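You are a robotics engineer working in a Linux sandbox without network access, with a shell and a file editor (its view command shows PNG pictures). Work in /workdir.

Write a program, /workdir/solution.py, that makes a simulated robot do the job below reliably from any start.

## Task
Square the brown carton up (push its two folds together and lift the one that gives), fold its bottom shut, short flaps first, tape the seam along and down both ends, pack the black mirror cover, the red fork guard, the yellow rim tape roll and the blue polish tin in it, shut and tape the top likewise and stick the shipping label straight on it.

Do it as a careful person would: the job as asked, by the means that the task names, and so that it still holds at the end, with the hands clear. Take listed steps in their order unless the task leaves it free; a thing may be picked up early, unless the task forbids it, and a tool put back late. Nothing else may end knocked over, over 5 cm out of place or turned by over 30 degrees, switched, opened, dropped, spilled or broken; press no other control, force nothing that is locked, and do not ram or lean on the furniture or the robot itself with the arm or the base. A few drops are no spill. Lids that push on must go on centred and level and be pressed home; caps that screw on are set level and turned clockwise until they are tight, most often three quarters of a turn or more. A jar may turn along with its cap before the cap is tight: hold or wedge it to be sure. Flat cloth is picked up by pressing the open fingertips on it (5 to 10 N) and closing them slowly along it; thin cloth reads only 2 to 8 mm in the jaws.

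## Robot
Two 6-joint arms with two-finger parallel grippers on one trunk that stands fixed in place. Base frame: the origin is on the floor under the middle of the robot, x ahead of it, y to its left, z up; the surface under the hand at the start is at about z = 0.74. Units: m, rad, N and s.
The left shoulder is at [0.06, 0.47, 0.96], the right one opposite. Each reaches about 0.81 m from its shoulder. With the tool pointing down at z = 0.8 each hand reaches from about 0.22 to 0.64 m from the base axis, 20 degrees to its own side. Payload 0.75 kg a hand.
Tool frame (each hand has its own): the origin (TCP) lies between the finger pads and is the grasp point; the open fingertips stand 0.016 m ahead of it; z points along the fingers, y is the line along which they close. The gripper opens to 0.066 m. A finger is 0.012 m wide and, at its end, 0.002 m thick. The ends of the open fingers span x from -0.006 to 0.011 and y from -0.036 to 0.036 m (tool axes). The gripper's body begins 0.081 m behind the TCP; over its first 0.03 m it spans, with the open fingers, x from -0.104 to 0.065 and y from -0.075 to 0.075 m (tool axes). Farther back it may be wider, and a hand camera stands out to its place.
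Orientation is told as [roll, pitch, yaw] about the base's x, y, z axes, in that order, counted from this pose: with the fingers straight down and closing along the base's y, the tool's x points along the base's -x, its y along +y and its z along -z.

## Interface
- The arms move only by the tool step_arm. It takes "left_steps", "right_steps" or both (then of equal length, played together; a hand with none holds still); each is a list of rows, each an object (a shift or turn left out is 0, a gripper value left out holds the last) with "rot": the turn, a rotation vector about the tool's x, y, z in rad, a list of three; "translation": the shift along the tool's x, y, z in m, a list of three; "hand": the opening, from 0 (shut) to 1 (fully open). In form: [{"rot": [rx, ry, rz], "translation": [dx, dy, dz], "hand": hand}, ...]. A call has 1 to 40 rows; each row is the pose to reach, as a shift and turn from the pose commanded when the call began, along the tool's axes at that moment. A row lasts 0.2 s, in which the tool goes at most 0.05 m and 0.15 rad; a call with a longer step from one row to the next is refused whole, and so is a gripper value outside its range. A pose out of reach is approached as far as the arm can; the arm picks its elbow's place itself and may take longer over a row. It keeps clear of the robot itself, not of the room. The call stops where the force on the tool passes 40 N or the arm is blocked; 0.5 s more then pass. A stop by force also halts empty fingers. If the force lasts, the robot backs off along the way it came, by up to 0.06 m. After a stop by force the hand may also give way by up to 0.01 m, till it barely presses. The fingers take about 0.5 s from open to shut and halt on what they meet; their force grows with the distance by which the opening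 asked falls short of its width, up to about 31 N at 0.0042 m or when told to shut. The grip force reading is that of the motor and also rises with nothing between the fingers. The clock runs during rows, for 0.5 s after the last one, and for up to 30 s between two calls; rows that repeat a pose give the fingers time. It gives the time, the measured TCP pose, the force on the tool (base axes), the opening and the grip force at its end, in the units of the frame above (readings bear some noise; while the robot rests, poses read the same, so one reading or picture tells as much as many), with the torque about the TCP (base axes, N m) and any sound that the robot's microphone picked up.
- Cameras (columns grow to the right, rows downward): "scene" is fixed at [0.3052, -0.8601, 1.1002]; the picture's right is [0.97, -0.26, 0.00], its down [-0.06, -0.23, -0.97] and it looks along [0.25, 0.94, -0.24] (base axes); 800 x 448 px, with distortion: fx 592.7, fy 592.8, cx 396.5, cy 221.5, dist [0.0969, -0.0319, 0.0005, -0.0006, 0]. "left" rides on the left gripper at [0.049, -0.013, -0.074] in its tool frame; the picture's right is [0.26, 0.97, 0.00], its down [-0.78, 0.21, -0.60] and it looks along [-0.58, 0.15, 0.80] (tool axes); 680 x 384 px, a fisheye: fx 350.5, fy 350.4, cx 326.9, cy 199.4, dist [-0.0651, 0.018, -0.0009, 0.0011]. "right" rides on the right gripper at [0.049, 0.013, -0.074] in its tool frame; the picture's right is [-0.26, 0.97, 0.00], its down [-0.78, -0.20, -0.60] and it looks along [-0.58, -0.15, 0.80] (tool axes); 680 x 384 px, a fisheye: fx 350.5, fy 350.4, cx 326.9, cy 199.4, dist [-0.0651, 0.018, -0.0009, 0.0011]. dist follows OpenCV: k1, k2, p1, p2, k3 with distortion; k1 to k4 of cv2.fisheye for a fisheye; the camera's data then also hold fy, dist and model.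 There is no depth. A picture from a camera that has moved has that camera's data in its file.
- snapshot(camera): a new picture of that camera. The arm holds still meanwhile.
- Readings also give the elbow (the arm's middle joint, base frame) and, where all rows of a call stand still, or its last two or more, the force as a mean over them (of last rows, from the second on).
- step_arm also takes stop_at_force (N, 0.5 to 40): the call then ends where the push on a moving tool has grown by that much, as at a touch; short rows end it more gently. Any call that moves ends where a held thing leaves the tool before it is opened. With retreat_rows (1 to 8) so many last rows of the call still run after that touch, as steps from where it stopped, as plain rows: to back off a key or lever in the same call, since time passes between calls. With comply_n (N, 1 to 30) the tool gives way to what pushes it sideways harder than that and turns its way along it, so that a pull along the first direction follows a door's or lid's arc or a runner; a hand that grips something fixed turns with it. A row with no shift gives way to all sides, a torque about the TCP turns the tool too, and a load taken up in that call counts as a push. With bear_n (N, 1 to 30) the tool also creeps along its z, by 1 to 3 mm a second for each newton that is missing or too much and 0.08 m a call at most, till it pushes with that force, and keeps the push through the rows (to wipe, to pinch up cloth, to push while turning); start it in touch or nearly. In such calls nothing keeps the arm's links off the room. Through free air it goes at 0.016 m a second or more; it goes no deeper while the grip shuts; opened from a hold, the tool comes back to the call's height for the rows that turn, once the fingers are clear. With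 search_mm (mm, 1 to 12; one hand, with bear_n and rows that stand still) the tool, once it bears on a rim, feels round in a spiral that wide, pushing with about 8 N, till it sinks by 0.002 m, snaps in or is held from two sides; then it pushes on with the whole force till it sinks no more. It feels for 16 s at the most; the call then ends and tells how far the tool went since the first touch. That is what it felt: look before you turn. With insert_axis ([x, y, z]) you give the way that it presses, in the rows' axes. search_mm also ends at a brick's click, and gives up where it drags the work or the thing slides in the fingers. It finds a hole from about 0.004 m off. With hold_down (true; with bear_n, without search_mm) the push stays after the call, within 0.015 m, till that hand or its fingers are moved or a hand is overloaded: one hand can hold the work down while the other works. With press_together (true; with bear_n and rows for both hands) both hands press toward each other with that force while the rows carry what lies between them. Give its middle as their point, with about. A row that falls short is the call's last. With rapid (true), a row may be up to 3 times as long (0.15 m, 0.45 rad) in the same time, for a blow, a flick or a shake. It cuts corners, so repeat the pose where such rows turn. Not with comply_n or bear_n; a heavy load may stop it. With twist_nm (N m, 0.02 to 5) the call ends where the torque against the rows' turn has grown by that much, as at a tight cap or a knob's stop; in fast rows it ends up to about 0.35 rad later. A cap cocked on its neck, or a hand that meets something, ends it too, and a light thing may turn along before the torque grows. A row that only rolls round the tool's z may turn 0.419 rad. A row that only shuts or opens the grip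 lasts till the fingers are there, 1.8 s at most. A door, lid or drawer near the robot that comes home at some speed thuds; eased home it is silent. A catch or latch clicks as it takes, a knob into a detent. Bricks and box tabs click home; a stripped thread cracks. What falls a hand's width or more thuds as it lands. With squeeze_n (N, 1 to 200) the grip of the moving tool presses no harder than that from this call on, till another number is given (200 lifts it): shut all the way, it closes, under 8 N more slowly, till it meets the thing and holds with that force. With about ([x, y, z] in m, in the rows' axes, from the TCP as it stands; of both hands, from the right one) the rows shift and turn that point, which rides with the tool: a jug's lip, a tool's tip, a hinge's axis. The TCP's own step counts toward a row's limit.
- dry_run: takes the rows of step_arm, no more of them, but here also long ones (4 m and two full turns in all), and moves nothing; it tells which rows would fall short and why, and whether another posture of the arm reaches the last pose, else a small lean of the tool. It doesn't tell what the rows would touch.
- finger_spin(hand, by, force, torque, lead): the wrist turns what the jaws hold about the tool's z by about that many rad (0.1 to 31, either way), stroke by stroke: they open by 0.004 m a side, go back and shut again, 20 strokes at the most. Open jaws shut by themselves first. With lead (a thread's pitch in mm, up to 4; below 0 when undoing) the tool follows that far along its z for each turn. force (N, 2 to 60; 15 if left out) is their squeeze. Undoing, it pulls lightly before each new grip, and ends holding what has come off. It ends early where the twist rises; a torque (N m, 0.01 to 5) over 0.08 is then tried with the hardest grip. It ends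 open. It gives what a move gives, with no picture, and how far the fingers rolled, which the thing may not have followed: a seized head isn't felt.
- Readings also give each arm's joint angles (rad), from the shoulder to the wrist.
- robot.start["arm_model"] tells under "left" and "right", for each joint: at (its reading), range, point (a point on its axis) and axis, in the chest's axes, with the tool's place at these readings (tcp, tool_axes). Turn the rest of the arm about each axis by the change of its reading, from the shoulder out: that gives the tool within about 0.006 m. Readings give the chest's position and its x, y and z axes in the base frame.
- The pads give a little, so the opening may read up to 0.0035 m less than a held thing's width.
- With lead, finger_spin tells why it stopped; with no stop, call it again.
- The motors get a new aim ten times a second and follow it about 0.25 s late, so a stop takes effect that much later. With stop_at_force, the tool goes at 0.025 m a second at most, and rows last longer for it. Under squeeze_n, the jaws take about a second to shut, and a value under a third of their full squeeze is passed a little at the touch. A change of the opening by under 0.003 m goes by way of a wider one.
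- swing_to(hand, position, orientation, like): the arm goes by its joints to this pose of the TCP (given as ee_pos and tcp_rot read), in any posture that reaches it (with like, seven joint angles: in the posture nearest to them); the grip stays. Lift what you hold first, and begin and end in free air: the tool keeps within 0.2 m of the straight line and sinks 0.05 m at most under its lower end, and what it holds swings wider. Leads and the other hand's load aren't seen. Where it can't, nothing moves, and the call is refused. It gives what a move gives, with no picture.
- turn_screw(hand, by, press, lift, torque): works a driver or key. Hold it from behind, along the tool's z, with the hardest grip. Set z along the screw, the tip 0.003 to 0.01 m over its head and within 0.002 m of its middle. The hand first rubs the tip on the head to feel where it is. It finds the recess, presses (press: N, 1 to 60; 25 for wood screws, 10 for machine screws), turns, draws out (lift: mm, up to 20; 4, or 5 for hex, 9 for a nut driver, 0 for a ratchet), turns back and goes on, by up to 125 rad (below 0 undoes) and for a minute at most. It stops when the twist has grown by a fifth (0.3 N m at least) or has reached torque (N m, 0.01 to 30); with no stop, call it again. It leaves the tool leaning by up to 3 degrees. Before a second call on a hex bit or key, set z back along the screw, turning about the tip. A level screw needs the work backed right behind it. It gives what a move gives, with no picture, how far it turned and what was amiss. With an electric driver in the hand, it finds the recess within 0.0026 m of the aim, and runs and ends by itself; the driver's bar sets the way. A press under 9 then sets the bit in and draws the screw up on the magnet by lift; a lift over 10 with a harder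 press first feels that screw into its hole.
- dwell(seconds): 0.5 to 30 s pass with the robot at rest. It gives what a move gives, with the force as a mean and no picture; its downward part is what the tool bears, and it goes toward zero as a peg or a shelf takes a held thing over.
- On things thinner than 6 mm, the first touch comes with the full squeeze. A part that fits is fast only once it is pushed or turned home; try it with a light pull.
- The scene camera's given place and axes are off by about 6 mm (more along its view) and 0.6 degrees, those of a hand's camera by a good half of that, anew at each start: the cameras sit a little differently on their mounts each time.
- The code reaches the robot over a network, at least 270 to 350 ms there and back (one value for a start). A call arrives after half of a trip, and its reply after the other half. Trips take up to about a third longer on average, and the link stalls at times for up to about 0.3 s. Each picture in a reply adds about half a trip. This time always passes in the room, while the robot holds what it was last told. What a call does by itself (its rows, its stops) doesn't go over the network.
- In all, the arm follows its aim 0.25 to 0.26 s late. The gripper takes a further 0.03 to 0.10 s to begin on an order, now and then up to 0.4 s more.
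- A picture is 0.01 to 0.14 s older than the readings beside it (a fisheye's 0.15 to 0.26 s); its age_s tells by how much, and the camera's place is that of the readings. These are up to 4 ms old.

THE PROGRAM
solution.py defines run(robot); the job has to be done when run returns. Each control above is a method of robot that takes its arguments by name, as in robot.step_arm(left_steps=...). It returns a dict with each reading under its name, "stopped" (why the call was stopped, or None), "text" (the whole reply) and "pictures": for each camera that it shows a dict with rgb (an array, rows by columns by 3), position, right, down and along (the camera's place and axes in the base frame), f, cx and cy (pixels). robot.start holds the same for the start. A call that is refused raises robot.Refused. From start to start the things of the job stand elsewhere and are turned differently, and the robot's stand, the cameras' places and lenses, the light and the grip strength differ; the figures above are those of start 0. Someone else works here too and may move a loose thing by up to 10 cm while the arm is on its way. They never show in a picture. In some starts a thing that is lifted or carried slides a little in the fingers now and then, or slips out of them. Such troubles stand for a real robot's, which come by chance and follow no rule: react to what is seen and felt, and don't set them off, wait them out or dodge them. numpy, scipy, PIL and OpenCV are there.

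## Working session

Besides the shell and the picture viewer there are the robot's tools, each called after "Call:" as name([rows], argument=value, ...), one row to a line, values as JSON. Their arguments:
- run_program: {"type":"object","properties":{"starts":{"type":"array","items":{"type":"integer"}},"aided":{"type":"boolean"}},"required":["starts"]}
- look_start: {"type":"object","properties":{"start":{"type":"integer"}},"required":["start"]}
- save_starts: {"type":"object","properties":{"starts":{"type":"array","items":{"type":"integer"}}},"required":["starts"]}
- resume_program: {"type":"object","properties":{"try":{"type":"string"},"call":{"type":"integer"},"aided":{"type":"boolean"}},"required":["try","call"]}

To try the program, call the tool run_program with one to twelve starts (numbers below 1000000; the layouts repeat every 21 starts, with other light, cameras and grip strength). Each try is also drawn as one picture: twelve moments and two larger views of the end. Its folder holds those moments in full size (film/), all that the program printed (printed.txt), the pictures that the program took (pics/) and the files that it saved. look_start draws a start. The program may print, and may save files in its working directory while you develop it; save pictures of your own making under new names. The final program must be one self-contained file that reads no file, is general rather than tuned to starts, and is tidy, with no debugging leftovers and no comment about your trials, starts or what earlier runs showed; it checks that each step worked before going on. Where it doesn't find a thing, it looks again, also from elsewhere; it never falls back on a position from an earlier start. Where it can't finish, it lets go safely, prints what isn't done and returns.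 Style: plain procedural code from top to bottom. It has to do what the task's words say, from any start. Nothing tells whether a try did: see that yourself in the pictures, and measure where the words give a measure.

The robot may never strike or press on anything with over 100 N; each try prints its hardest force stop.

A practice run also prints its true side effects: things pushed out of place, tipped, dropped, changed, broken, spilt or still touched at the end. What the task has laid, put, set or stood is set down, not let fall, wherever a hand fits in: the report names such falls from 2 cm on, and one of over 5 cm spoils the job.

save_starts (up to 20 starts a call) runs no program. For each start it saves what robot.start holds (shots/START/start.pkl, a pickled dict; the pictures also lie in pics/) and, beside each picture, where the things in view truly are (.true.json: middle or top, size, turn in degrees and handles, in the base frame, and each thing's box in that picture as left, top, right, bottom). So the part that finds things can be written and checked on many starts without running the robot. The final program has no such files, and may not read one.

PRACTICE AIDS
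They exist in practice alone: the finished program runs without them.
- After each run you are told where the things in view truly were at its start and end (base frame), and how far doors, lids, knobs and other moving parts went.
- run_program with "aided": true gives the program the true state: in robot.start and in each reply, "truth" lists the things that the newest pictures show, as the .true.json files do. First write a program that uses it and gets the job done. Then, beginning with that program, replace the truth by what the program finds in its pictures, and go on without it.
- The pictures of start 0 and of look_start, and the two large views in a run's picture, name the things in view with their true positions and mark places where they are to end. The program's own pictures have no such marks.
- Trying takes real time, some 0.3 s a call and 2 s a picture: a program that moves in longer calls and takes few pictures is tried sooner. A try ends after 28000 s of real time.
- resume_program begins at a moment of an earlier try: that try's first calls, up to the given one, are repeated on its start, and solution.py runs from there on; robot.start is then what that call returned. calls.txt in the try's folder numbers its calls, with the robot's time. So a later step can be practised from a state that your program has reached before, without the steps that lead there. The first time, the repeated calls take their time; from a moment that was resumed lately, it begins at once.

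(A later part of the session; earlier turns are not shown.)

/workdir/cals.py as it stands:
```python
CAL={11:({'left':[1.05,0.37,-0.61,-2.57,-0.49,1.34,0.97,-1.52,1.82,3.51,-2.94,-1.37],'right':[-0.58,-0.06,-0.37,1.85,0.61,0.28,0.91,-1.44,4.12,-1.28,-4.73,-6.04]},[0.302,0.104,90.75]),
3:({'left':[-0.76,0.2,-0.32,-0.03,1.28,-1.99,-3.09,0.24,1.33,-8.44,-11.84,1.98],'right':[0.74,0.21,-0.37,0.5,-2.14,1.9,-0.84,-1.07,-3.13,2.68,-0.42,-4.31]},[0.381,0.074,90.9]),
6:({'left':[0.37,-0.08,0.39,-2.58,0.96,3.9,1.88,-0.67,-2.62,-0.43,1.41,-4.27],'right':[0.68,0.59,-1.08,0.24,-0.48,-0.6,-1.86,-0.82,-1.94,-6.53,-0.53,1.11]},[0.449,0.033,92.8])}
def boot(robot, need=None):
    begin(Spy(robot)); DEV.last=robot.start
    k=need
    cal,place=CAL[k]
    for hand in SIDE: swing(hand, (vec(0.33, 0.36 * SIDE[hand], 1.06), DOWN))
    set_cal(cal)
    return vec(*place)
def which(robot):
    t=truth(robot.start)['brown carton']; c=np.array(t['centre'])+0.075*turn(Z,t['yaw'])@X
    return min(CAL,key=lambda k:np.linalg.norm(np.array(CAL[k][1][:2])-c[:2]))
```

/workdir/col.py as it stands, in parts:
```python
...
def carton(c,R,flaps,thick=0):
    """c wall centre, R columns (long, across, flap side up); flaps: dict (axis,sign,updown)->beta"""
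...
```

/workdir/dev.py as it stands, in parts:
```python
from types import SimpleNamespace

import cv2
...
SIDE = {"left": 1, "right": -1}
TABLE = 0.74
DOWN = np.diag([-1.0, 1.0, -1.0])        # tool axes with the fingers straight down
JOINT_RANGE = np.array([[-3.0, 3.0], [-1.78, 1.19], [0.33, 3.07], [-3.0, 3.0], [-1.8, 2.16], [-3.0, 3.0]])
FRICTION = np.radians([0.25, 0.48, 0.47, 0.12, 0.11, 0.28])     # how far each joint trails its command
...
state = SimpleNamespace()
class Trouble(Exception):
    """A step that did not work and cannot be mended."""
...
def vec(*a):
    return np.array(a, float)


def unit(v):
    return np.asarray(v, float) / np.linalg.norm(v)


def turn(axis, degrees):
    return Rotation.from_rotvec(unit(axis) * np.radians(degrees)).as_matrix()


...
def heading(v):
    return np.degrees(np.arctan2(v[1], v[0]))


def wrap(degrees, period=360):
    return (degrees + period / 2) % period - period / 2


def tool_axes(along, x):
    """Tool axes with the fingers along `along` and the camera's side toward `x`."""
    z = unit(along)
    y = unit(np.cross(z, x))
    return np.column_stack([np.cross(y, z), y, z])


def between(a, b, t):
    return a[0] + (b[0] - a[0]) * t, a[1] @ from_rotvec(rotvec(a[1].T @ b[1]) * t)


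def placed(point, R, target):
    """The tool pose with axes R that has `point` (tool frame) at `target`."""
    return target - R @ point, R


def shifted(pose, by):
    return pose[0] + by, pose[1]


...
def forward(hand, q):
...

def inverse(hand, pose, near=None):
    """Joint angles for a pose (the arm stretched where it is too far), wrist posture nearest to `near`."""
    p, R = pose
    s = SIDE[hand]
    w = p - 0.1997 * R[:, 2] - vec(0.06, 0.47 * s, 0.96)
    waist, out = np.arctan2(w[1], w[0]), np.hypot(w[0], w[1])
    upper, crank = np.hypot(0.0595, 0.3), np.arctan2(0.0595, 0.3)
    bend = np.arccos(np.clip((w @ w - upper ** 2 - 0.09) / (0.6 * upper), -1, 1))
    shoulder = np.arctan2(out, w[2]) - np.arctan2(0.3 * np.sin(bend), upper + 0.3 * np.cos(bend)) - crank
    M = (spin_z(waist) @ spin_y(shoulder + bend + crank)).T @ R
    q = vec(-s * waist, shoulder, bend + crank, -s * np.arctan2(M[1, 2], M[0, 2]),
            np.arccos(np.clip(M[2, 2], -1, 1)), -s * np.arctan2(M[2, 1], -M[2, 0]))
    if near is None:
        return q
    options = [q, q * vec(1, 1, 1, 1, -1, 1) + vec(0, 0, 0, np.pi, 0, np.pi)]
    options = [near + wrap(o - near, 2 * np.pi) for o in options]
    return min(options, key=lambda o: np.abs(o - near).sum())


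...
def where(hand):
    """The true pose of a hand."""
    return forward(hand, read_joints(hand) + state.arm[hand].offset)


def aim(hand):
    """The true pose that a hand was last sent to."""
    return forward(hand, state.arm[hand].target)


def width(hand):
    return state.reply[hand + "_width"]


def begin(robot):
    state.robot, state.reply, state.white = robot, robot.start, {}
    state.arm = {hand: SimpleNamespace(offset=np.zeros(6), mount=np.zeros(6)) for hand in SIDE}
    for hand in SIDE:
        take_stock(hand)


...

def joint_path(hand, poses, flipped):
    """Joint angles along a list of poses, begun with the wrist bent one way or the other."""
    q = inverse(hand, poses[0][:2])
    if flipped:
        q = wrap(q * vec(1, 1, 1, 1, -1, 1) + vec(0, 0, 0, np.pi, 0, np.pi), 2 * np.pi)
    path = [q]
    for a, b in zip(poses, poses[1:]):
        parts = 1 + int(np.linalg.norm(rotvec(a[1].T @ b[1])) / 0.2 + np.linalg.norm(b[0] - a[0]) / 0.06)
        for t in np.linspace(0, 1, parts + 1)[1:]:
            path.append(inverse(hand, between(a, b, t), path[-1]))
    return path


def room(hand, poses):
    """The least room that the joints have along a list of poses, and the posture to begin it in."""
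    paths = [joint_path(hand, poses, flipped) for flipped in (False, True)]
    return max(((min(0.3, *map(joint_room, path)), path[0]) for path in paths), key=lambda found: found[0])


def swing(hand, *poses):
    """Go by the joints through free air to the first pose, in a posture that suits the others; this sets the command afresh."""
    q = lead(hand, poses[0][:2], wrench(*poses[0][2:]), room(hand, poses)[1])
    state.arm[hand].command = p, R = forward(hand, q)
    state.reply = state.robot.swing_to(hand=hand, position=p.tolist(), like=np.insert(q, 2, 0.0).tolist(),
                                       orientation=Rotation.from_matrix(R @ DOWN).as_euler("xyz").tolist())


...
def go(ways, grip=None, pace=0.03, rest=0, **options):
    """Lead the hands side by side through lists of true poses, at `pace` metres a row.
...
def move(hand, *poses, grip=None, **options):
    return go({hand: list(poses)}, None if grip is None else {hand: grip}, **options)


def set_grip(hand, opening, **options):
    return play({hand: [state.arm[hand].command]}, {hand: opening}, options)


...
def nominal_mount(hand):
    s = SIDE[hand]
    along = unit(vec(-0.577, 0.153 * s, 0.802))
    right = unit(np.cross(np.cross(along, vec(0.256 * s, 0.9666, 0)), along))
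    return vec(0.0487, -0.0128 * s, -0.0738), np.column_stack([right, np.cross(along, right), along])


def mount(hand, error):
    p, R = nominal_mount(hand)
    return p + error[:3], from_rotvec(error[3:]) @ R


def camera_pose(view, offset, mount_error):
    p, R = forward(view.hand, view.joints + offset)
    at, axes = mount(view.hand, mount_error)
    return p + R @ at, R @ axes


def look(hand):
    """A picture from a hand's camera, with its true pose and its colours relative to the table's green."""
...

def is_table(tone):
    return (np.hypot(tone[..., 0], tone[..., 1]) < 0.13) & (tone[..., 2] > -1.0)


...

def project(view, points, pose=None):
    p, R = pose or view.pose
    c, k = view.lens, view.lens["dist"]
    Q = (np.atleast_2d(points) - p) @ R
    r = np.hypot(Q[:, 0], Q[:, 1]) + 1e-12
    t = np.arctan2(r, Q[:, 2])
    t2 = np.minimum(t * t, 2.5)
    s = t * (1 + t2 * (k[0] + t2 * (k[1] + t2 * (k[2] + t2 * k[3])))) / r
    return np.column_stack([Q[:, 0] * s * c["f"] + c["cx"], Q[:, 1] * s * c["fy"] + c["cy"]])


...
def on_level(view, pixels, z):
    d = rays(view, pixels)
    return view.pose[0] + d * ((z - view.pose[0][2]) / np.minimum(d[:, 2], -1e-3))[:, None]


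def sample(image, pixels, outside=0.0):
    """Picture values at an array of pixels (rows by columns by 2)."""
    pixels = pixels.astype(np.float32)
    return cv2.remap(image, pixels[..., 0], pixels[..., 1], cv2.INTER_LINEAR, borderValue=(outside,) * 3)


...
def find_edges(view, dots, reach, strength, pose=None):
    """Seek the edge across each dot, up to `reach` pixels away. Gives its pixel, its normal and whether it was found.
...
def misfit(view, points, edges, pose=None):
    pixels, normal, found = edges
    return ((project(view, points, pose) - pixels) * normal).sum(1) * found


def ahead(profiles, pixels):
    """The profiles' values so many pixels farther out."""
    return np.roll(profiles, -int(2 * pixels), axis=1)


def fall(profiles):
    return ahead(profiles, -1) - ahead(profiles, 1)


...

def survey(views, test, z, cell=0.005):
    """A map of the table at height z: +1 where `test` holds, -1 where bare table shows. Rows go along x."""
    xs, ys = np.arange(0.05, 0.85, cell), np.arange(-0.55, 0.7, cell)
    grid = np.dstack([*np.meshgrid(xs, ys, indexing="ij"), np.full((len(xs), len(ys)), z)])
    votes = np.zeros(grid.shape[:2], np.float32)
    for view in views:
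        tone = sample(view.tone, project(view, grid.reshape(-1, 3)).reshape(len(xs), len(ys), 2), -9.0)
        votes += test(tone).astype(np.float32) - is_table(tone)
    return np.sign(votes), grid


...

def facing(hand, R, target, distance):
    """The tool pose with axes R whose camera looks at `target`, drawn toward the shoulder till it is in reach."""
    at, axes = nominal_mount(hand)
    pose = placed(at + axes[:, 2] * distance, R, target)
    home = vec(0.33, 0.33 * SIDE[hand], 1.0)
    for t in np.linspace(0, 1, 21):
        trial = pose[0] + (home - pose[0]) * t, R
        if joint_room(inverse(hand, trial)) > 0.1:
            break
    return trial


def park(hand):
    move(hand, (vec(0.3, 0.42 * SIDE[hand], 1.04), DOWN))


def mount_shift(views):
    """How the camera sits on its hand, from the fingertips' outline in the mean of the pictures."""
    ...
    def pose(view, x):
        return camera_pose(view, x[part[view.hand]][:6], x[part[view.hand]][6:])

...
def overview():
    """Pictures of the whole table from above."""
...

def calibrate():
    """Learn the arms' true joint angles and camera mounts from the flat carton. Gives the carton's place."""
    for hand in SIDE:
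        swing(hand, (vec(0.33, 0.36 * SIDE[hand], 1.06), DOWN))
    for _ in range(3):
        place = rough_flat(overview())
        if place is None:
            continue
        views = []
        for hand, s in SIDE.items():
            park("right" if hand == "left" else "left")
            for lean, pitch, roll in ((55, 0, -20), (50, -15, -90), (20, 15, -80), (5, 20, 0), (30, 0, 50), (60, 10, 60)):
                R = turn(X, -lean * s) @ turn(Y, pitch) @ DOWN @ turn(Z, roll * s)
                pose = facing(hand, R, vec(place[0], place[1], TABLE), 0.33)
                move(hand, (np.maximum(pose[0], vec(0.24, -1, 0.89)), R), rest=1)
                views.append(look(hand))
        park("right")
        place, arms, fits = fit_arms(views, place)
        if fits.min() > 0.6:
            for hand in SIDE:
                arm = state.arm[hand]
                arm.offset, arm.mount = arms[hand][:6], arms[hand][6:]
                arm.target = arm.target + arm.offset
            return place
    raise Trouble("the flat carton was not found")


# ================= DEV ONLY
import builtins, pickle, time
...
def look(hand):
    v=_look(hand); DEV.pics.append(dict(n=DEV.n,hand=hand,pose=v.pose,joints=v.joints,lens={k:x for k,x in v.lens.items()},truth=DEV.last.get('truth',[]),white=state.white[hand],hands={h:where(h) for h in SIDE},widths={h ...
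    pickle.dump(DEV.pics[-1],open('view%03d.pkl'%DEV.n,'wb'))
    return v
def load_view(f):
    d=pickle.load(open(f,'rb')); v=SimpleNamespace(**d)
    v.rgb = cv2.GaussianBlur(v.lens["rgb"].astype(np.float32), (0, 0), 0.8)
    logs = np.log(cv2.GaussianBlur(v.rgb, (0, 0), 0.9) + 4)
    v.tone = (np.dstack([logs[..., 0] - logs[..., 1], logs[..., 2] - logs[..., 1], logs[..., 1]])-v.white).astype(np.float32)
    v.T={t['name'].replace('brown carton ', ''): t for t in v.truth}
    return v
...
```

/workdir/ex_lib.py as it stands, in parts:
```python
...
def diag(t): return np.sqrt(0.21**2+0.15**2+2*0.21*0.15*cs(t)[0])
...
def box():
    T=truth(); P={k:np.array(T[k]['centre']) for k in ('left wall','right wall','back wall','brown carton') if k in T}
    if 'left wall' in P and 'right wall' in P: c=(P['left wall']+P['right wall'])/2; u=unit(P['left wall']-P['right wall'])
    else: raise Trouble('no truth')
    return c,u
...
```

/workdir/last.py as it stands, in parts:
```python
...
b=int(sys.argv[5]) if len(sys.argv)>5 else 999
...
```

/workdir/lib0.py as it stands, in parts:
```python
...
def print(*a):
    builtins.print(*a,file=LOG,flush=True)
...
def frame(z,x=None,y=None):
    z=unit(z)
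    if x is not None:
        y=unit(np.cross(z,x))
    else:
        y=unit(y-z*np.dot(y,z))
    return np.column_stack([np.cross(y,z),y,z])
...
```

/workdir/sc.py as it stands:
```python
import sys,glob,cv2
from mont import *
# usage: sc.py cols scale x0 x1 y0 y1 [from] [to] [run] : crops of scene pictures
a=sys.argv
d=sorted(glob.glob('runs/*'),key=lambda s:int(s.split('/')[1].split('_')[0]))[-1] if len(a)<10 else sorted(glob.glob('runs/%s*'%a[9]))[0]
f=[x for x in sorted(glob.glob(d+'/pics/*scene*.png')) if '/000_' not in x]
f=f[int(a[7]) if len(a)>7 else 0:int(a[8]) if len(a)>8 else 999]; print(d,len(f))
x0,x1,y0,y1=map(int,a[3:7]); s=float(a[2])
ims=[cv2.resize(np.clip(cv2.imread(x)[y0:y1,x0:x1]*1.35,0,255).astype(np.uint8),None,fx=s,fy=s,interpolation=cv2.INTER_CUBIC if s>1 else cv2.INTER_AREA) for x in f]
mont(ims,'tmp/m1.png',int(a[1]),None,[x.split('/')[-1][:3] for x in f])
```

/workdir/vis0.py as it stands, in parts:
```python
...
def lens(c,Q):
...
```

View /workdir/tmp/m1.png

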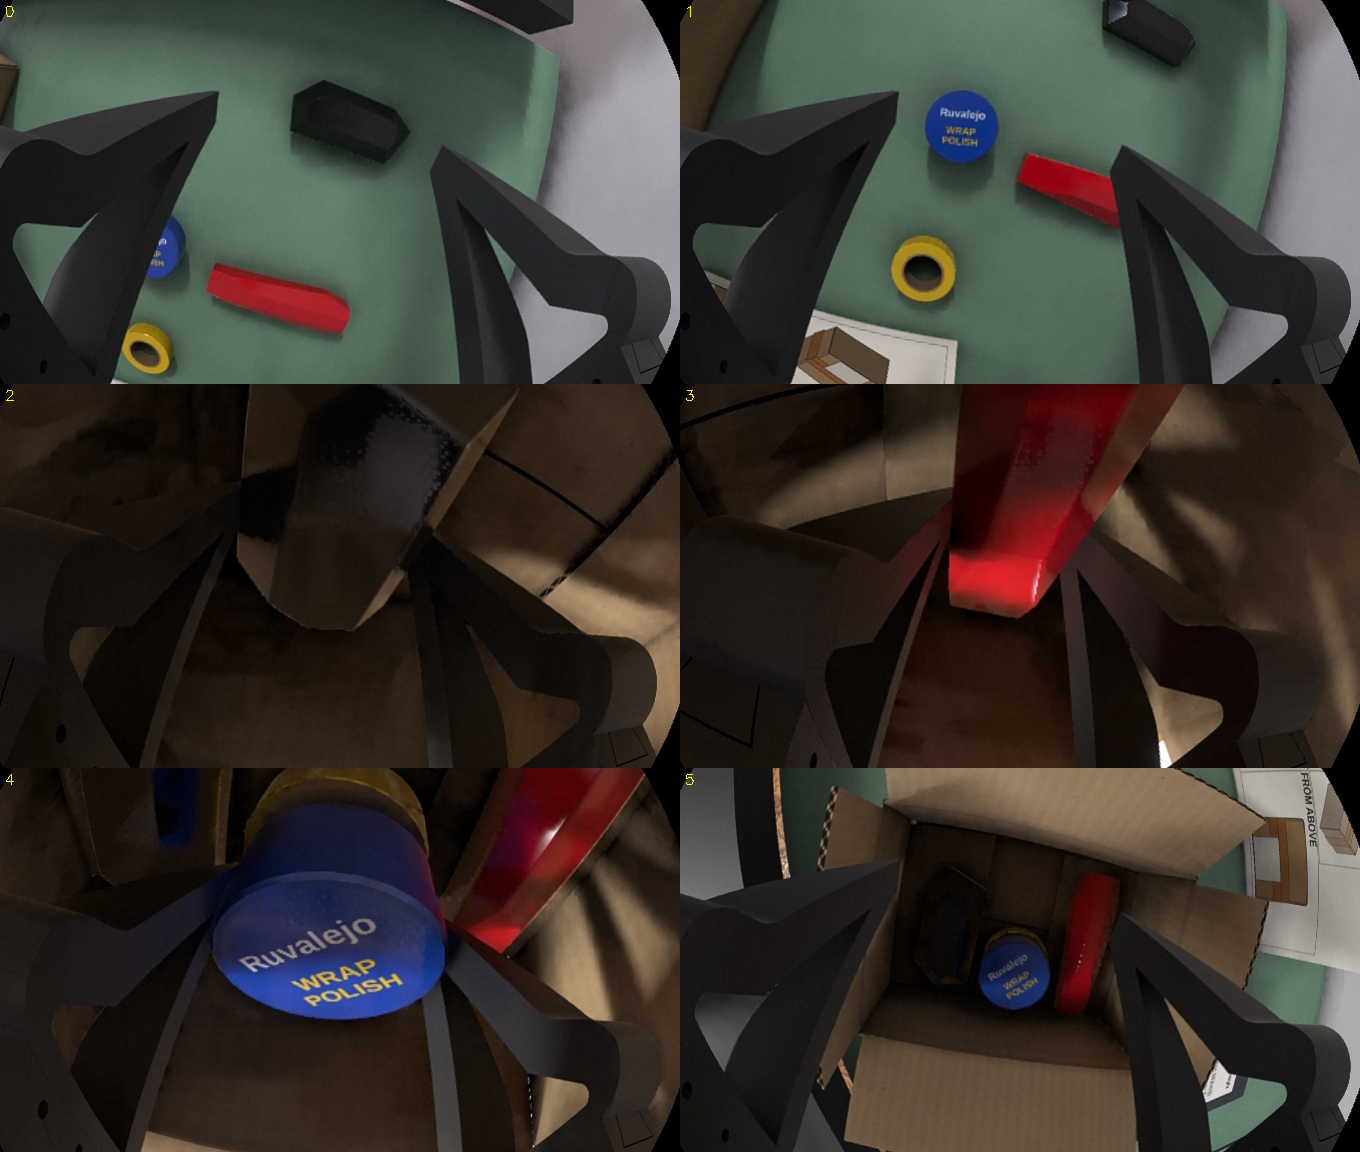

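```bash
cd /workdir; mkdir -p old; mv t[0-9]*.py kin.py last.py lib0.py ortho.py sc.py vis0.py old/ 2>/dev/null; cp -r src old/src_v1; cp ex_lib.py old/; 
python3 - <<'E'
import json,glob
S=set()
for k in range(20):
    for f in glob.glob('shots/%d/pics/*.true.json'%k):
        for t in json.load(open(f))['things']:
            if 'size' in t: S.add((t['name'],tuple(t['size'])))
            if 'gun' in t['name'] and k==9: print(t)
print(sorted(S))
E
cat > src/c_find.py <<'E'


# ---------------------------------------------------------------- shapes in pictures

def block(middle, a, b, c):
    """Corners of a block with the half edges a, b and c."""
    return middle + np.array(list(product((1, -1), repeat=3))) @ np.array([a, b, c])


def drum(middle, radius, half):
    """Points on the rims of a cylinder that stands along z."""
    return middle + np.array([radius * level(a) + s * half * Z for a in range(0, 360, 20) for s in (1, -1)])


def outline(view, solids):
    """Dots on the outline of some convex solids, as (weights of their corners, direction, outward side)."""
    corners = np.concatenate(solids)
    seen = (corners - view.pose[0]) @ view.pose[1]
    flat = (seen[:, :2] / np.maximum(seen[:, 2:], 0.02)).astype(np.float32)
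    ends = np.cumsum([len(solid) for solid in solids])
    hulls = [end - len(solid) + cv2.convexHull(flat[end - len(solid):end], returnPoints=False).ravel() for solid, end in zip(solids, ends)]
    dots, pick = [], np.eye(len(corners))
    for hull in hulls:
        for i, j in zip(hull, np.roll(hull, -1)):
            length, out = np.linalg.norm(corners[j] - corners[i]), unit((flat[j] - flat[i])[::-1] * vec(1, -1))
            for t in np.linspace(0, 1, 2 * round(length / 0.005) + 1)[1::2]:
                weights = (1 - t) * pick[i] + t * pick[j]
                spot = weights @ seen
                beside = tuple(spot[:2] / max(spot[2], 0.02) + 0.008 * out)
                if all(cv2.pointPolygonTest(flat[other], beside, False) < 0 for other in hulls):
                    dots.append((weights, (corners[j] - corners[i]) / length, view.pose[1][:, :2] @ out))
    return [np.array(column) for column in zip(*dots)]


def rim_of(test):
    """An edge strength for find_edges: the step in colour where `test` ceases to hold."""
    def strength(rgb, tone):
        inside, outside = test(tone), ~test(tone) & (tone[..., 2] > HIDDEN)
        step = ahead(rgb, -4) - ahead(rgb, 4)
        slope = (fall(rgb) * step).sum(2) / (np.linalg.norm(step, axis=2) + 1)
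        return slope / 6 * (ahead(inside, -3) & ahead(inside, -5) & ahead(outside, 3) & ahead(outside, 5))
    return strength


def fit_shape(views, shape, start, spread, test):
    """The numbers x, near `start`, for which the solids shape(x) match the pictures, and the share of the outline that agrees."""
    def errors(x):
        corners = np.concatenate(shape(x))
        return np.concatenate([misfit(v, dots[0] @ corners, e) for v, dots, e in zip(views, outlines, edges)])

    x, spread = np.array(start, float), np.array(spread, float)
    for reach in (36, 20, 10, 5, 3, 20):
        outlines = [outline(v, shape(x)) for v in views]
        edges = [find_edges(v, (dots[0] @ np.concatenate(shape(x)), *dots[1:]), reach, rim_of(test)) for v, dots in zip(views, outlines)]
        found = np.concatenate([e[2] for e in edges])
        agreeing = (np.abs(errors(x))[found] < 3).sum() / max(found.sum(), 0.25 * len(found))
        x = least_squares(lambda x: np.r_[errors(x) / 2, (x - start) / spread], x, x_scale=spread, max_nfev=8,
                          loss="cauchy" if agreeing > 0.5 else "soft_l1").x
    return x, agreeing


def patches(view, test, z):
    """Each patch of a colour that shows whole, laid on the level z: its middle, the way it is longest, its length and its width."""
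    mask = cv2.morphologyEx(test(view.tone).astype(np.uint8), cv2.MORPH_OPEN, np.ones((3, 3)))
    mask = cv2.morphologyEx(mask, cv2.MORPH_CLOSE, np.ones((5, 5)))
    unseen = cv2.dilate((view.tone[..., 2] <= HIDDEN).astype(np.uint8), np.ones((5, 5)), borderValue=1)
    found = []
    for contour in cv2.findContours(mask, cv2.RETR_EXTERNAL, cv2.CHAIN_APPROX_NONE)[0]:
        pixels = contour[:, 0]
        if len(pixels) > 40 and unseen[pixels[:, 1], pixels[:, 0]].sum() < 4:
            points = on_level(view, pixels, z)[:, :2]
            (x, y), sides, angle = cv2.minAreaRect(points.astype(np.float32))
            found.append(SimpleNamespace(at=vec(x, y, z), along=level(angle + 90 * (sides[1] > sides[0])), length=max(sides), width=min(sides),
                                         pixels=pixels, points=points))
    return [patch for patch in found if 0.18 < patch.at[0] < 0.85 and abs(patch.at[1]) < 0.68]


def tones_at(view, points):
    """The colours at those of the points that show in the picture."""
    tone = sample(view.tone, project(view, points)[None], -9.0)[0]
    return tone[tone[:, 2] > HIDDEN]


# ---------------------------------------------------------------- the carton

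def standing_shape(x, rim):
    """Solids of the standing carton; x holds its place, heading and skew, then the near, far, left and right flaps' angles."""
    at, d, n = vec(x[0], x[1], rim), level(x[2]), level(x[2] - 90 + x[3])
    down = Z * (TABLE - rim) / 2
    solids = [np.vstack([block(at + down, d * LONG, n * (SHORT + CARD), down), block(at + down, d * (LONG + CARD), n * SHORT, down)])]
    for angle, out, hinge, side in zip(x[4:], (d, -d, n, -n), (LONG, LONG, SHORT, SHORT), (n * 0.0715, n * 0.0715, d * 0.102, d * 0.102)):
        up = leaning(Z, -out, angle)
        middle = at + out * (hinge + CARD / 2) + up * FLAP / 2 - Z * CARD * (hinge == LONG)
        solids.append(block(middle, up * FLAP / 2, side, leaning(out, Z, angle) * CARD / 2))
    return solids


def lying_shape(x):
    """The carton lying on a long wall; x holds the place that it had when flat and how far its walls are raised."""
    u = level(x[2])
    left, rise = vec(x[0], x[1], TABLE) + 0.179 * u, 0.148 * leaning(-u, Z, x[3])
    edge = np.array([left, left - 0.21 * u, left - 0.21 * u + rise, left + rise])
    edge = np.vstack([edge, edge + 0.007 * Z])
    return [np.vstack([edge + s * 0.125 * np.cross(u, Z) for s in (1, -1)])]


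def carton_at(x, y, angle, rim, flaps, skew=0.0):
    """The standing carton: the middle of its rim, the ways to its near end and to its left side, and its flaps' angles."""
    top = rim + FLAP * np.cos(np.radians(min(np.abs(flaps).min(), 90)))
    return SimpleNamespace(at=vec(x, y, rim), d=level(angle), n=level(angle - 90), angle=angle, skew=skew, flaps=np.array(flaps, float), top=top)


def fit_standing(views, box):
    """The carton as the pictures show it, near where `box` says, or None."""
    start = np.r_[box.at[:2], box.angle, box.skew, box.flaps]
    x, agreeing = fit_shape(views, lambda x: standing_shape(x, box.at[2]), start, [0.03, 0.03, 10, 6, 8, 8, 8, 8], is_carton)
    return carton_at(*x[:3], box.at[2], x[4:], x[3]) if agreeing > 0.6 else None
E
python3 - <<'E'
import re
s=open('src/a_base.py').read()
s=s.replace("from types import SimpleNamespace\n","from itertools import product\nfrom types import SimpleNamespace\n")
s=s.replace('''DOWN = np.diag''','''LONG, SHORT = 0.105, 0.075               # half the carton's inner length and width
CARD, FLAP = 0.0035, 0.075               # the card's thickness and a flap's length
UPRIGHT, UPTURNED = 0.8425, 0.9165       # height of the carton's upper rim, on its bottom and on its open top flaps
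HIDDEN = -4.0                            # brightness below which a pixel stands for something that is not in view
DOWN = np.diag''')
s=s.replace('''def wrap(''','''def level(degrees):
    return leaning(X, Y, degrees)


def leaning(a, b, degrees):
    """The direction a, leant toward b."""
    return a * np.cos(np.radians(degrees)) + b * np.sin(np.radians(degrees))


def wrap(''')
open('src/a_base.py','w').write(s)
s=open('src/b_vision.py').read()
s=s.replace('''def is_table(tone):''','''def hide_fingers(view, opening):
    """Blank out the hand's own fingers and the dark corners of the picture."""
    at, axes = mount(view.hand, state.arm[view.hand].mount)
    hidden = np.ones(view.tone.shape[:2], np.uint8)
    cv2.circle(hidden, (round(view.lens["cx"]), round(view.lens["cy"])), 350, 0, -1)
    for s in (1, -1):
        for t in np.arange(0, 0.07, 0.005):
            corners = [vec(x, s * (opening / 2 + y), 0.016 - k) for k in (t, t + 0.005)
                       for x in (-0.001 - 0.354 * k, 0.0094 + 0.158 * k) for y in (0, 0.002 + 0.554 * k)]
            cv2.fillConvexPoly(hidden, cv2.convexHull(project(view, np.array(corners), (at, axes)).astype(np.int32)), 1)
    view.tone[cv2.dilate(hidden, np.ones((9, 9))) > 0] = -9
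    return view


def is_table(tone):''')
s=s.replace('''def project(''','''def is_carton(tone):
    """Card or tape."""
    return (tone[..., 0] > 0.37) & (tone[..., 0] < 1.0) & (tone[..., 1] < -0.03) & (tone[..., 1] > -1.2)


def project(''')
open('src/b_vision.py','w').write(s)
E
cat src/[a-y]*.py src/z_dev.py > dev.py
cat > tv.py <<'E'
from dev import *
import glob
from cals import CAL
from mont import mont
state.arm={h:SimpleNamespace(mount=np.array(CAL[3][0][h][6:])/1000) for h in SIDE}
def V(run): 
    out=[]
    for f in sorted(glob.glob('runs/%s*/view*.pkl'%run)):
        v=load_view(f); v.f=f
        out.append(hide_fingers(v,getattr(v,'widths',{}).get(v.hand,0.066)))
    return out
def draw(v,solids=None,test=None,s=1):
    a=v.lens['rgb'][...,::-1].copy(); h=v.tone[...,2]<HIDDEN; a[h]=a[h]//2+np.array([60,0,0],np.uint8)
    if test is not None:
        for c in cv2.findContours(test(v.tone).astype(np.uint8),cv2.RETR_LIST,cv2.CHAIN_APPROX_NONE)[0]: cv2.drawContours(a,[c],0,(255,0,255),1)
    if solids is not None:
        d=outline(v,solids)
        for p in project(v,d[0]@np.concatenate(solids)): cv2.circle(a,(int(round(p[0])),int(round(p[1]))),1,(0,255,255),-1)
    return a
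E
python3 - <<'E'
from tv import *
for r in ('022','025','026','027','028','040','044'):
    for v in V(r): print(r,v.n,v.hand,v.pose[0],v.pose[1][:,2].round(2),round(getattr(v,'widths',{}).get(v.hand,-1),3))
E
```

```text
{'name': 'red tape gun', 'centre': [0.382, -0.307, 0.769], 'size': [0.307, 0.125, 0.058], 'yaw': 25.0, 'tilt': 0, 'foot_top_z': [0.74, 0.798], 'handles': [[0.305, -0.362, 0.769]], 'box': [602, 106, 659, 168]}
{'name': 'red tape gun', 'centre': [0.382, -0.307, 0.769], 'size': [0.307, 0.125, 0.058], 'yaw': 25.0, 'tilt': 0, 'foot_top_z': [0.74, 0.798], 'handles': [[0.305, -0.362, 0.769]], 'box': [71, 79, 236, 262]}
{'name': 'red tape gun', 'centre': [0.382, -0.307, 0.769], 'size': [0.307, 0.125, 0.058], 'yaw': 25.0, 'tilt': 0, 'foot_top_z': [0.74, 0.798], 'handles': [[0.305, -0.362, 0.769]], 'box': [-48, 45, -10, 153]}
[('black mirror cover', (0.102, 0.049, 0.03)), ('blue polish tin', (0.056, 0.056, 0.028)), ('brown carton', (0.21, 0.101, 0.004)), ('brown carton inside', (0.198, 0.138)), ('label feeder', (0.12, 0.118, 0.075)), ('red fork guard', (0.13, 0.042, 0.025)), ('red tape gun', (0.307, 0.125, 0.058)), ('shipping label', (0.076, 0.114, 0.0)), ('yellow rim tape roll', (0.056, 0.056, 0.02))]
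022 26 left [0.476 0.205 1.069] [-0.45 -0.83 -0.32] 0.0
022 27 right [ 0.211 -0.139  1.073] [ 0.7   0.64 -0.33] 0.0
025 27 left [0.475 0.202 1.06 ] [-0.47 -0.86 -0.19] 0.0
025 28 right [ 0.21  -0.139  1.064] [ 0.71  0.67 -0.2 ] 0.0
026 29 left [0.444 0.168 0.97 ] [-0.   -0.98 -0.21] 0.066
026 30 right [ 0.297 -0.152  0.996] [ 0.48  0.87 -0.1 ] 0.066
026 35 left [0.455 0.196 1.065] [-0.   -0.98 -0.19] 0.066
026 36 right [ 0.288 -0.179  1.084] [ 0.49  0.87 -0.08] 0.066
027 30 left [0.388 0.086 0.959] [-0.18 -0.97 -0.14] 0.066
027 31 right [ 0.311 -0.138  0.962] [ 0.5   0.85 -0.15] 0.0
027 36 left [0.406 0.139 1.076] [-0.19 -0.97 -0.15] 0.066
027 37 right [ 0.283 -0.191  1.083] [ 0.48  0.86 -0.16] 0.0
028 10 right [ 0.325 -0.303  1.067] [ 0.03  0.17 -0.98] 0.0
028 17 left [0.3   0.001 1.019] [-0.16 -0.11 -0.98] 0.066
028 20 left [0.3   0.001 1.019] [-0.16 -0.11 -0.98] 0.066
028 23 left [0.3   0.001 1.019] [-0.16 -0.11 -0.98] 0.066
028 26 left [0.3   0.001 1.019] [-0.16 -0.11 -0.98] 0.066
028 29 left [0.3   0.001 1.019] [-0.16 -0.11 -0.98] 0.066
028 32 left [0.3   0.001 1.019] [-0.16 -0.11 -0.98] 0.066
028 35 left [0.3   0.001 1.019] [-0.16 -0.11 -0.98] 0.066
028 38 left [0.3   0.001 1.019] [-0.16 -0.11 -0.98] 0.066
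040 5 right [ 0.347 -0.305  0.962] [-0.29  0.1  -0.95] 0.022
044 9 left [0.345 0.042 0.829] [-0.26 -0.77 -0.58] 0.048
044 11 left [0.344 0.042 0.828] [-0.26 -0.78 -0.57] 0.06
044 22 left [0.412 0.016 0.822] [ 0.05 -0.9  -0.43] 0.03
044 24 left [0.413 0.016 0.822] [ 0.05 -0.9  -0.43] 0.042
044 35 left [0.383 0.025 0.83 ] [-0.15 -0.82 -0.55] 0.055
044 37 left [0.385 0.024 0.83 ] [-0.15 -0.83 -0.54] 0.066
044 48 left [0.384 0.025 0.845] [-0.15 -0.82 -0.55] 0.053
044 50 left [0.384 0.025 0.844] [-0.15 -0.82 -0.55] 0.065
044 54 left [0.351 0.05  1.048] [ 0.04 -0.31 -0.95] 0.065
```

```bash
cd /workdir; grep -h "heard" runs/0[345]*/log.txt | sed 's/.*\[//' | sort | uniq -c | sort -rn | head; grep -h '!!' runs/*/log.txt | grep -v heard | sed 's/.*\[//; s/[0-9.]\+/N/g' | cut -c1-150 | sort | uniq -c | sort -rn | head -12; cat runs/050*/log.txt | grep '!!'
```

```text
     23 'heard: rip']
      6 'heard: snap']
      5 'heard: rip, rip']
      1 'heard: snap, rip, rip']
      1 'heard: snap, rip']
      1 'heard: rip, snap']
      1 'heard: rip, rip, rip, rip, rip']
      1 'heard: rip, rip, rip']
      8 'stops so far: N']
      7 'stopped in row N (left hand): the force on the tool passed its limit at N N (the readings are from after the stop); the commanded pose is now the mea
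      6 'stopped in row N (right hand): the arm was blocked (hand on something outside); the commanded pose is now the measured one']
      6 'stopped in row N (left hand): the arm was blocked (hand on something outside); the commanded pose is now the measured one']
      5 'right hand out of reach, approached as far as the arm can: row N (row N: joint N at its end (N is at the shoulder); short by N m and N rad)']
      3 'stopped in row N (right hand): the force on the tool passed its limit at N N (the readings are from after the stop); the commanded pose is now the me
      3 'left hand out of reach, approached as far as the arm can: row N (row N: joint N at its end (N is at the shoulder); short by N m and N rad)']
      2 'stops so far: N', 'stopped in row N (right hand): the arm was blocked (hand on something outside); the commanded pose is now the measured one']
      2 "right hand out of reach, approached as far as the arm can: row N (row N: the arm can't take that pose from this posture; short by N m and N rad)"]
      1 "stopped in row N (right hand): the force on the tool passed its limit at N N (the readings are from after the stop) (hand on the robot's body); the c
      1 "right hand out of reach, approached as far as the arm can: row N (row N: the arm would meet the robot's body; short by N m and N rad)"]
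      1 "left hand out of reach, approached as far as the arm can: row N (row N: the arm can't take that pose from this posture; short by N m and N rad)"]
   !! #389 ['heard: rip']
   !! #393 ['heard: snap, rip']
   !! #401 ['heard: rip, rip']
   !! #406 ['heard: rip']
   !! #409 ['heard: rip, rip, rip, rip, rip']
   !! #417 ['heard: rip']
   !! #421 ['heard: snap']
```

```bash
cd /workdir; python3 - <<'E'
s=open('src/a_base.py').read()
s=s.replace('''def between(''','''def inward(out, slope, down=-Z):
    """Tool axes for a hand that comes from the side `out`, sloping down, with its camera underneath."""
    return tool_axes(leaning(-out, down, slope), leaning(down, out, slope))


def between(''')
s=s.replace('''JOINT_RANGE =''','''ROLLED = np.diag([-1.0, -1.0, 1.0])      # half a turn about the fingers
OPENING = 0.066
TIP, CAMERA_EDGE, BACK_EDGE = np.array([[0.0042, 0, 0.016], [0.0094, 0, 0.016], [-0.001, 0, 0.016]])    # the fingers' ends
HAND_BLOCKS = np.array([[[-0.012, -0.05, -0.04], [0.014, 0.05, 0.016]], [[-0.035, -0.075, -0.111], [0.035, 0.075, -0.04]],
                        [[0.035, -0.03, -0.1], [0.065, 0.03, -0.066]], [[-0.113, -0.025, -0.14], [-0.06, 0.025, -0.094]],
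                        [[-0.035, -0.035, -0.23], [0.035, 0.035, -0.111]]])       # fingers, rail, camera, bracket, wrist
JOINT_RANGE =''')
s=s.replace('''state.robot, state.reply, state.white = robot, robot.start, {}
    state.arm = {hand: SimpleNamespace(offset=np.zeros(6), mount=np.zeros(6)) for hand in SIDE}''','''state.robot, state.reply, state.white, state.box = robot, robot.start, {}, None
    state.arm = {hand: SimpleNamespace(offset=np.zeros(6), mount=np.zeros(6), load=[]) for hand in SIDE}''')
s=s.replace('''def begin(robot):''','''def lag(hand):
    """How far a hand is from where it was sent."""
    return np.linalg.norm(where(hand)[0] - aim(hand)[0])


def begin(robot):''')
s=s.replace('''def joint_path(hand, poses, flipped):
    """Joint angles along a list of poses, begun with the wrist bent one way or the other."""
    q = inverse(hand, poses[0][:2])
    if flipped:
        q = wrap(q * vec(1, 1, 1, 1, -1, 1) + vec(0, 0, 0, np.pi, 0, np.pi), 2 * np.pi)
    path = [q]
''','''def joint_path(hand, poses, near):
    """Joint angles along a list of poses, begun in the posture nearest to `near`."""
    path = [inverse(hand, poses[0][:2], near)]
''')
s=s.replace('''    paths = [joint_path(hand, poses, flipped) for flipped in (False, True)]
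''','''    q = inverse(hand, poses[0][:2])
    paths = [joint_path(hand, poses, near) for near in (q, wrap(flipped(q), 2 * np.pi))]
''')
s=s.replace('''    options = [q, q * vec(1, 1, 1, 1, -1, 1) + vec(0, 0, 0, np.pi, 0, np.pi)]
    options = [near + wrap(o - near, 2 * np.pi) for o in options]
''','''    options = [near + wrap(o - near, 2 * np.pi) for o in (q, flipped(q))]
''')
s=s.replace('''def inverse(''','''def flipped(q):
    """The same pose with the wrist bent the other way."""
    return q * vec(1, 1, 1, 1, -1, 1) + vec(0, 0, 0, np.pi, 0, np.pi)


def inverse(''')
s+='''

def both(pose, *stages, **options):
    """Lead both hands through pose(side, *stage) for each stage."""
    return go({hand: [pose(s, *stage) for stage in stages] for hand, s in SIDE.items()}, **options)


def headroom(hand, pose):
    """How far a hand and its load are above the things on the table, the robot's stand, the leaflet and the carton."""
    corners = [corner for low, high in HAND_BLOCKS for corner in product(*zip(low, high))]
    x, y, z = (pose[0] + np.array(corners + list(state.arm[hand].load)) @ pose[1].T).T
    top = np.maximum(np.where(x < 0.2, 0.85, 0.82), np.minimum(TABLE + 1.8 * (x - 0.6), 1.02) * (y > -0.13))
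    if state.box:
        top = np.maximum(top, state.box.top * (np.hypot(x - state.box.at[0], y - state.box.at[1]) < 0.18))
    return (z - top).min()


def way_out(hand, pose, share):
    """Poses that lead from a pose up into free air and a share of the way to the hand's own side."""
    above = shifted(pose, Z * max(0.0, 0.015 - headroom(hand, pose[:2])))
    return [above, shifted(above, share * (vec(0.3, 0.42 * SIDE[hand], 1.1) - above[0]))]


def travel(hand, *poses):
    """Bring a hand through free air to the first pose, in a posture that suits the others too."""
    plans = []
    for out, back in ((0, 0), (0.2, 0.2), (0.5, 0), (0, 0.5), (0.5, 0.5), (1, 0.5), (0.5, 1), (1, 1)):
        leave, enter = way_out(hand, aim(hand), out), way_out(hand, poses[0], back)[::-1]
        path = joint_path(hand, [aim(hand)] + leave, state.arm[hand].target)
        spare, q = room(hand, enter + list(poses))
        above = min(headroom(hand, forward(hand, between)) for between in np.linspace(path[-1], q, 14))
        plans.append((min(above, 0) + min(spare, 0.03) / 4 + min(0.03, *map(joint_room, path)) / 4, leave, enter))
    for _, leave, enter in sorted(plans, key=lambda plan: -round(plan[0], 3)):
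        if np.linalg.norm(leave[1][0] - aim(hand)[0]) > 0.002:
            move(hand, *leave, pace=0.04)
        try:
            swing(hand, *enter, *poses)
        except state.robot.Refused:
            continue
        return np.linalg.norm(enter[0][0] - poses[0][0]) < 0.002 or move(hand, enter[1], poses[0], pace=0.04)
    raise Trouble(f"the {hand} arm finds no way")


def travel_both(pose, *stages):
    for hand, s in SIDE.items():
        travel(hand, *[pose(s, *stage) for stage in stages])


def park(hand):
    travel(hand, (vec(0.3, 0.42 * SIDE[hand], 1.04), DOWN))
'''
s=s.replace("forward(hand, between)) for between in","forward(hand, on_way)) for on_way in")
open('src/a_base.py','w').write(s)
s=open('src/b_vision.py').read()
s=s.replace('''def park(hand):
    move(hand, (vec(0.3, 0.42 * SIDE[hand], 1.04), DOWN))


''','')
a=s.index('def survey(');b=s.index('def facing(')
s=s[:a]+'''def survey(views, test, z):
    """Maps of the table at height z, in which `test` holds and in which bare table shows in some view. Rows go along x."""
    grid = np.dstack([*np.meshgrid(MAP_X, MAP_Y, indexing="ij"), np.full((len(MAP_X), len(MAP_Y)), z)])
    tones = np.array([sample(view.tone, project(view, grid.reshape(-1, 3)).reshape(*grid.shape[:2], 2), -9.0) for view in views])
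    return test(tones).any(0), is_table(tones).any(0)


def rough_place(views, z, half, angles):
    """Where an oblong of card with these half sides lies at height z, to a centimetre or two, or None."""
    card, table = survey(views, is_carton, z)
    votes = np.where(table, -1, card).astype(np.float32)
    dx, dy = np.meshgrid(*[np.arange(-56, 57) * CELL] * 2, indexing="ij")
    best = (0.3, None)
    for angle in angles:
        a, b = level(angle)[:2]
        beyond = np.maximum(np.abs(dx * a + dy * b) - half[0], np.abs(dy * a - dx * b) - half[1])
        kernel = (beyond < 0) - 0.7 * ((beyond > 0) & (beyond < 0.03))
        score = cv2.filter2D(votes, -1, (kernel / (beyond < 0).sum()).astype(np.float32), borderType=cv2.BORDER_CONSTANT)
        i, j = np.unravel_index(score.argmax(), score.shape)
        if score[i, j] > best[0]:
            best = (score[i, j], vec(MAP_X[i], MAP_Y[j], angle))
    return best[1]


def rough_flat(views):
    return rough_place(views, TABLE + 0.01, (0.179, 0.125), range(30, 151, 3))


'''+s[b:]
s=s.replace('''        place = rough_flat(overview())
        if place is None:
            continue
        views = []
        for hand, s in SIDE.items():
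            park("right" if hand == "left" else "left")
''','''        wide = overview()
        place = rough_flat(wide)
        if place is None:
            continue
        views = []
        for hand, s in SIDE.items():
            move("right" if hand == "left" else "left", (vec(0.3, -0.42 * s, 1.04), DOWN))
''').replace('''        park("right")
        place, arms''','''        move("right", (vec(0.3, -0.42, 1.04), DOWN))
        place, arms''').replace('''                arm.target = arm.target + arm.offset
            return place
''','''                arm.target = arm.target + arm.offset
            for view in wide + views:
                view.pose = camera_pose(view, state.arm[view.hand].offset, state.arm[view.hand].mount)
            state.views = [hide_fingers(view, OPENING) for view in wide + views]
            return place
''')
s=s.replace('''def calibrate():
    """Learn the arms' true joint angles and camera mounts from the flat carton. Gives the carton's place."""''','''def calibrate():
    """Learn the arms' true joint angles and camera mounts from the flat carton, and keep the pictures. Gives the carton's place."""''')
open('src/b_vision.py','w').write(s)
s=open('src/a_base.py').read()
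s=s.replace('''DOWN = np.diag''','''CELL = 0.005
MAP_X, MAP_Y = np.arange(0.05, 0.85, CELL), np.arange(-0.55, 0.7, CELL)
DOWN = np.diag''',1)
open('src/a_base.py','w').write(s)
E
cat >> src/c_find.py <<'E'


def see(hand):
    return hide_fingers(look(hand), width(hand))


def sight(hand, target, azimuth, elevation, distance):
    """A pose within reach from which the hand's camera looks at `target`, as nearly as may be in the given way."""
    at, axes = nominal_mount(hand)
    home = heading(target - vec(0.06, 0.47 * SIDE[hand], 0))
    poses = []
    for drawn, lowered, roll in product((0, 0.5, 1), (0, 12, 24), (0, 30, -30, 60, -60, 90, -90, 130, -130, 180)):
        ahead_of = level(azimuth + drawn * wrap(home - azimuth))
        along = leaning(ahead_of, -Z, elevation - lowered)
        R = turn(along, roll) @ tool_axes(along, -ahead_of) @ tool_axes(axes[:, 2], X).T
        pose = placed(at, R, target - distance * along)
        poses.append((min(room(hand, [pose])[0] - 0.12, 5 * headroom(hand, pose) - 0.05), pose))
        if poses[-1][0] > 0:
            break
    return max(poses, key=lambda scored: scored[0])[1]


def look_at(target, azimuths, elevation, distance):
    """Pictures of a place, one from each hand named in `azimuths`, with the fingers open."""
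    for hand, azimuth in azimuths.items():
        travel(hand, sight(hand, target, azimuth, elevation, distance))
    go({hand: [aim(hand)] for hand in azimuths}, dict.fromkeys(azimuths, 1), rest=2)
    return [see(hand) for hand in azimuths]


def find_standing(box):
    """Look at the standing carton, which should be about as `box` says. Gives it as it is, or None."""
    state.box, at = box, box.at
    for azimuth, distance in ((65, 0.38), (40, 0.42), (90, 0.42)):
        views = look_at(vec(*at[:2], box.at[2] - 0.02), {"left": -azimuth, "right": azimuth}, 48, distance)
        found = fit_standing(views, box)
        if not found:
            rough = rough_place(views, TABLE + 0.05, (LONG + 0.01, SHORT + 0.01), box.angle + np.arange(-60, 61, 4))
            at = at if rough is None else rough
            found = rough is not None and fit_standing(views, carton_at(*rough, box.at[2], box.flaps))
        if found:
            state.box = found
            return found
    return None


def refind(box, flaps=None):
    found = find_standing(box if flaps is None else carton_at(*box.at[:2], box.angle, box.at[2], flaps))
    if not found:
        raise Trouble("the carton does not stand as it should")
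    return found


def fit_lying(views, place):
    x, agreeing = fit_shape(views, lying_shape, place, [0.03, 0.03, 10, 5], is_carton)
    return x if agreeing > 0.6 else None


def find_lying(place):
    """Look for the carton lying on a long wall, about at `place`. Gives its place and how far its walls are raised, or None."""
    at = place
    for azimuth in (65, 30, 90):
        views = look_at(vec(*at[:2], TABLE), {"left": -azimuth, "right": azimuth}, 52, 0.42)
        rough = rough_flat(views)
        if rough is not None:
            at = rough
            for raised in (2, 20, 40):
                found = fit_lying(views, np.r_[rough, raised])
                if found is not None:
                    return found
    return None


def free_table(place):
    """A map of how far each spot of the table is from the nearest thing, the flat carton at `place` apart."""
    dx, dy = np.meshgrid(MAP_X - place[0], MAP_Y - place[1], indexing="ij")
    a, b = level(place[2])[:2]
    under = (np.abs(dx * a + dy * b) < 0.195) & (np.abs(dy * a - dx * b) < 0.14)
    free = cv2.morphologyEx((survey(state.views, is_carton, TABLE)[1] | under).astype(np.uint8), cv2.MORPH_CLOSE, np.ones((3, 3)))
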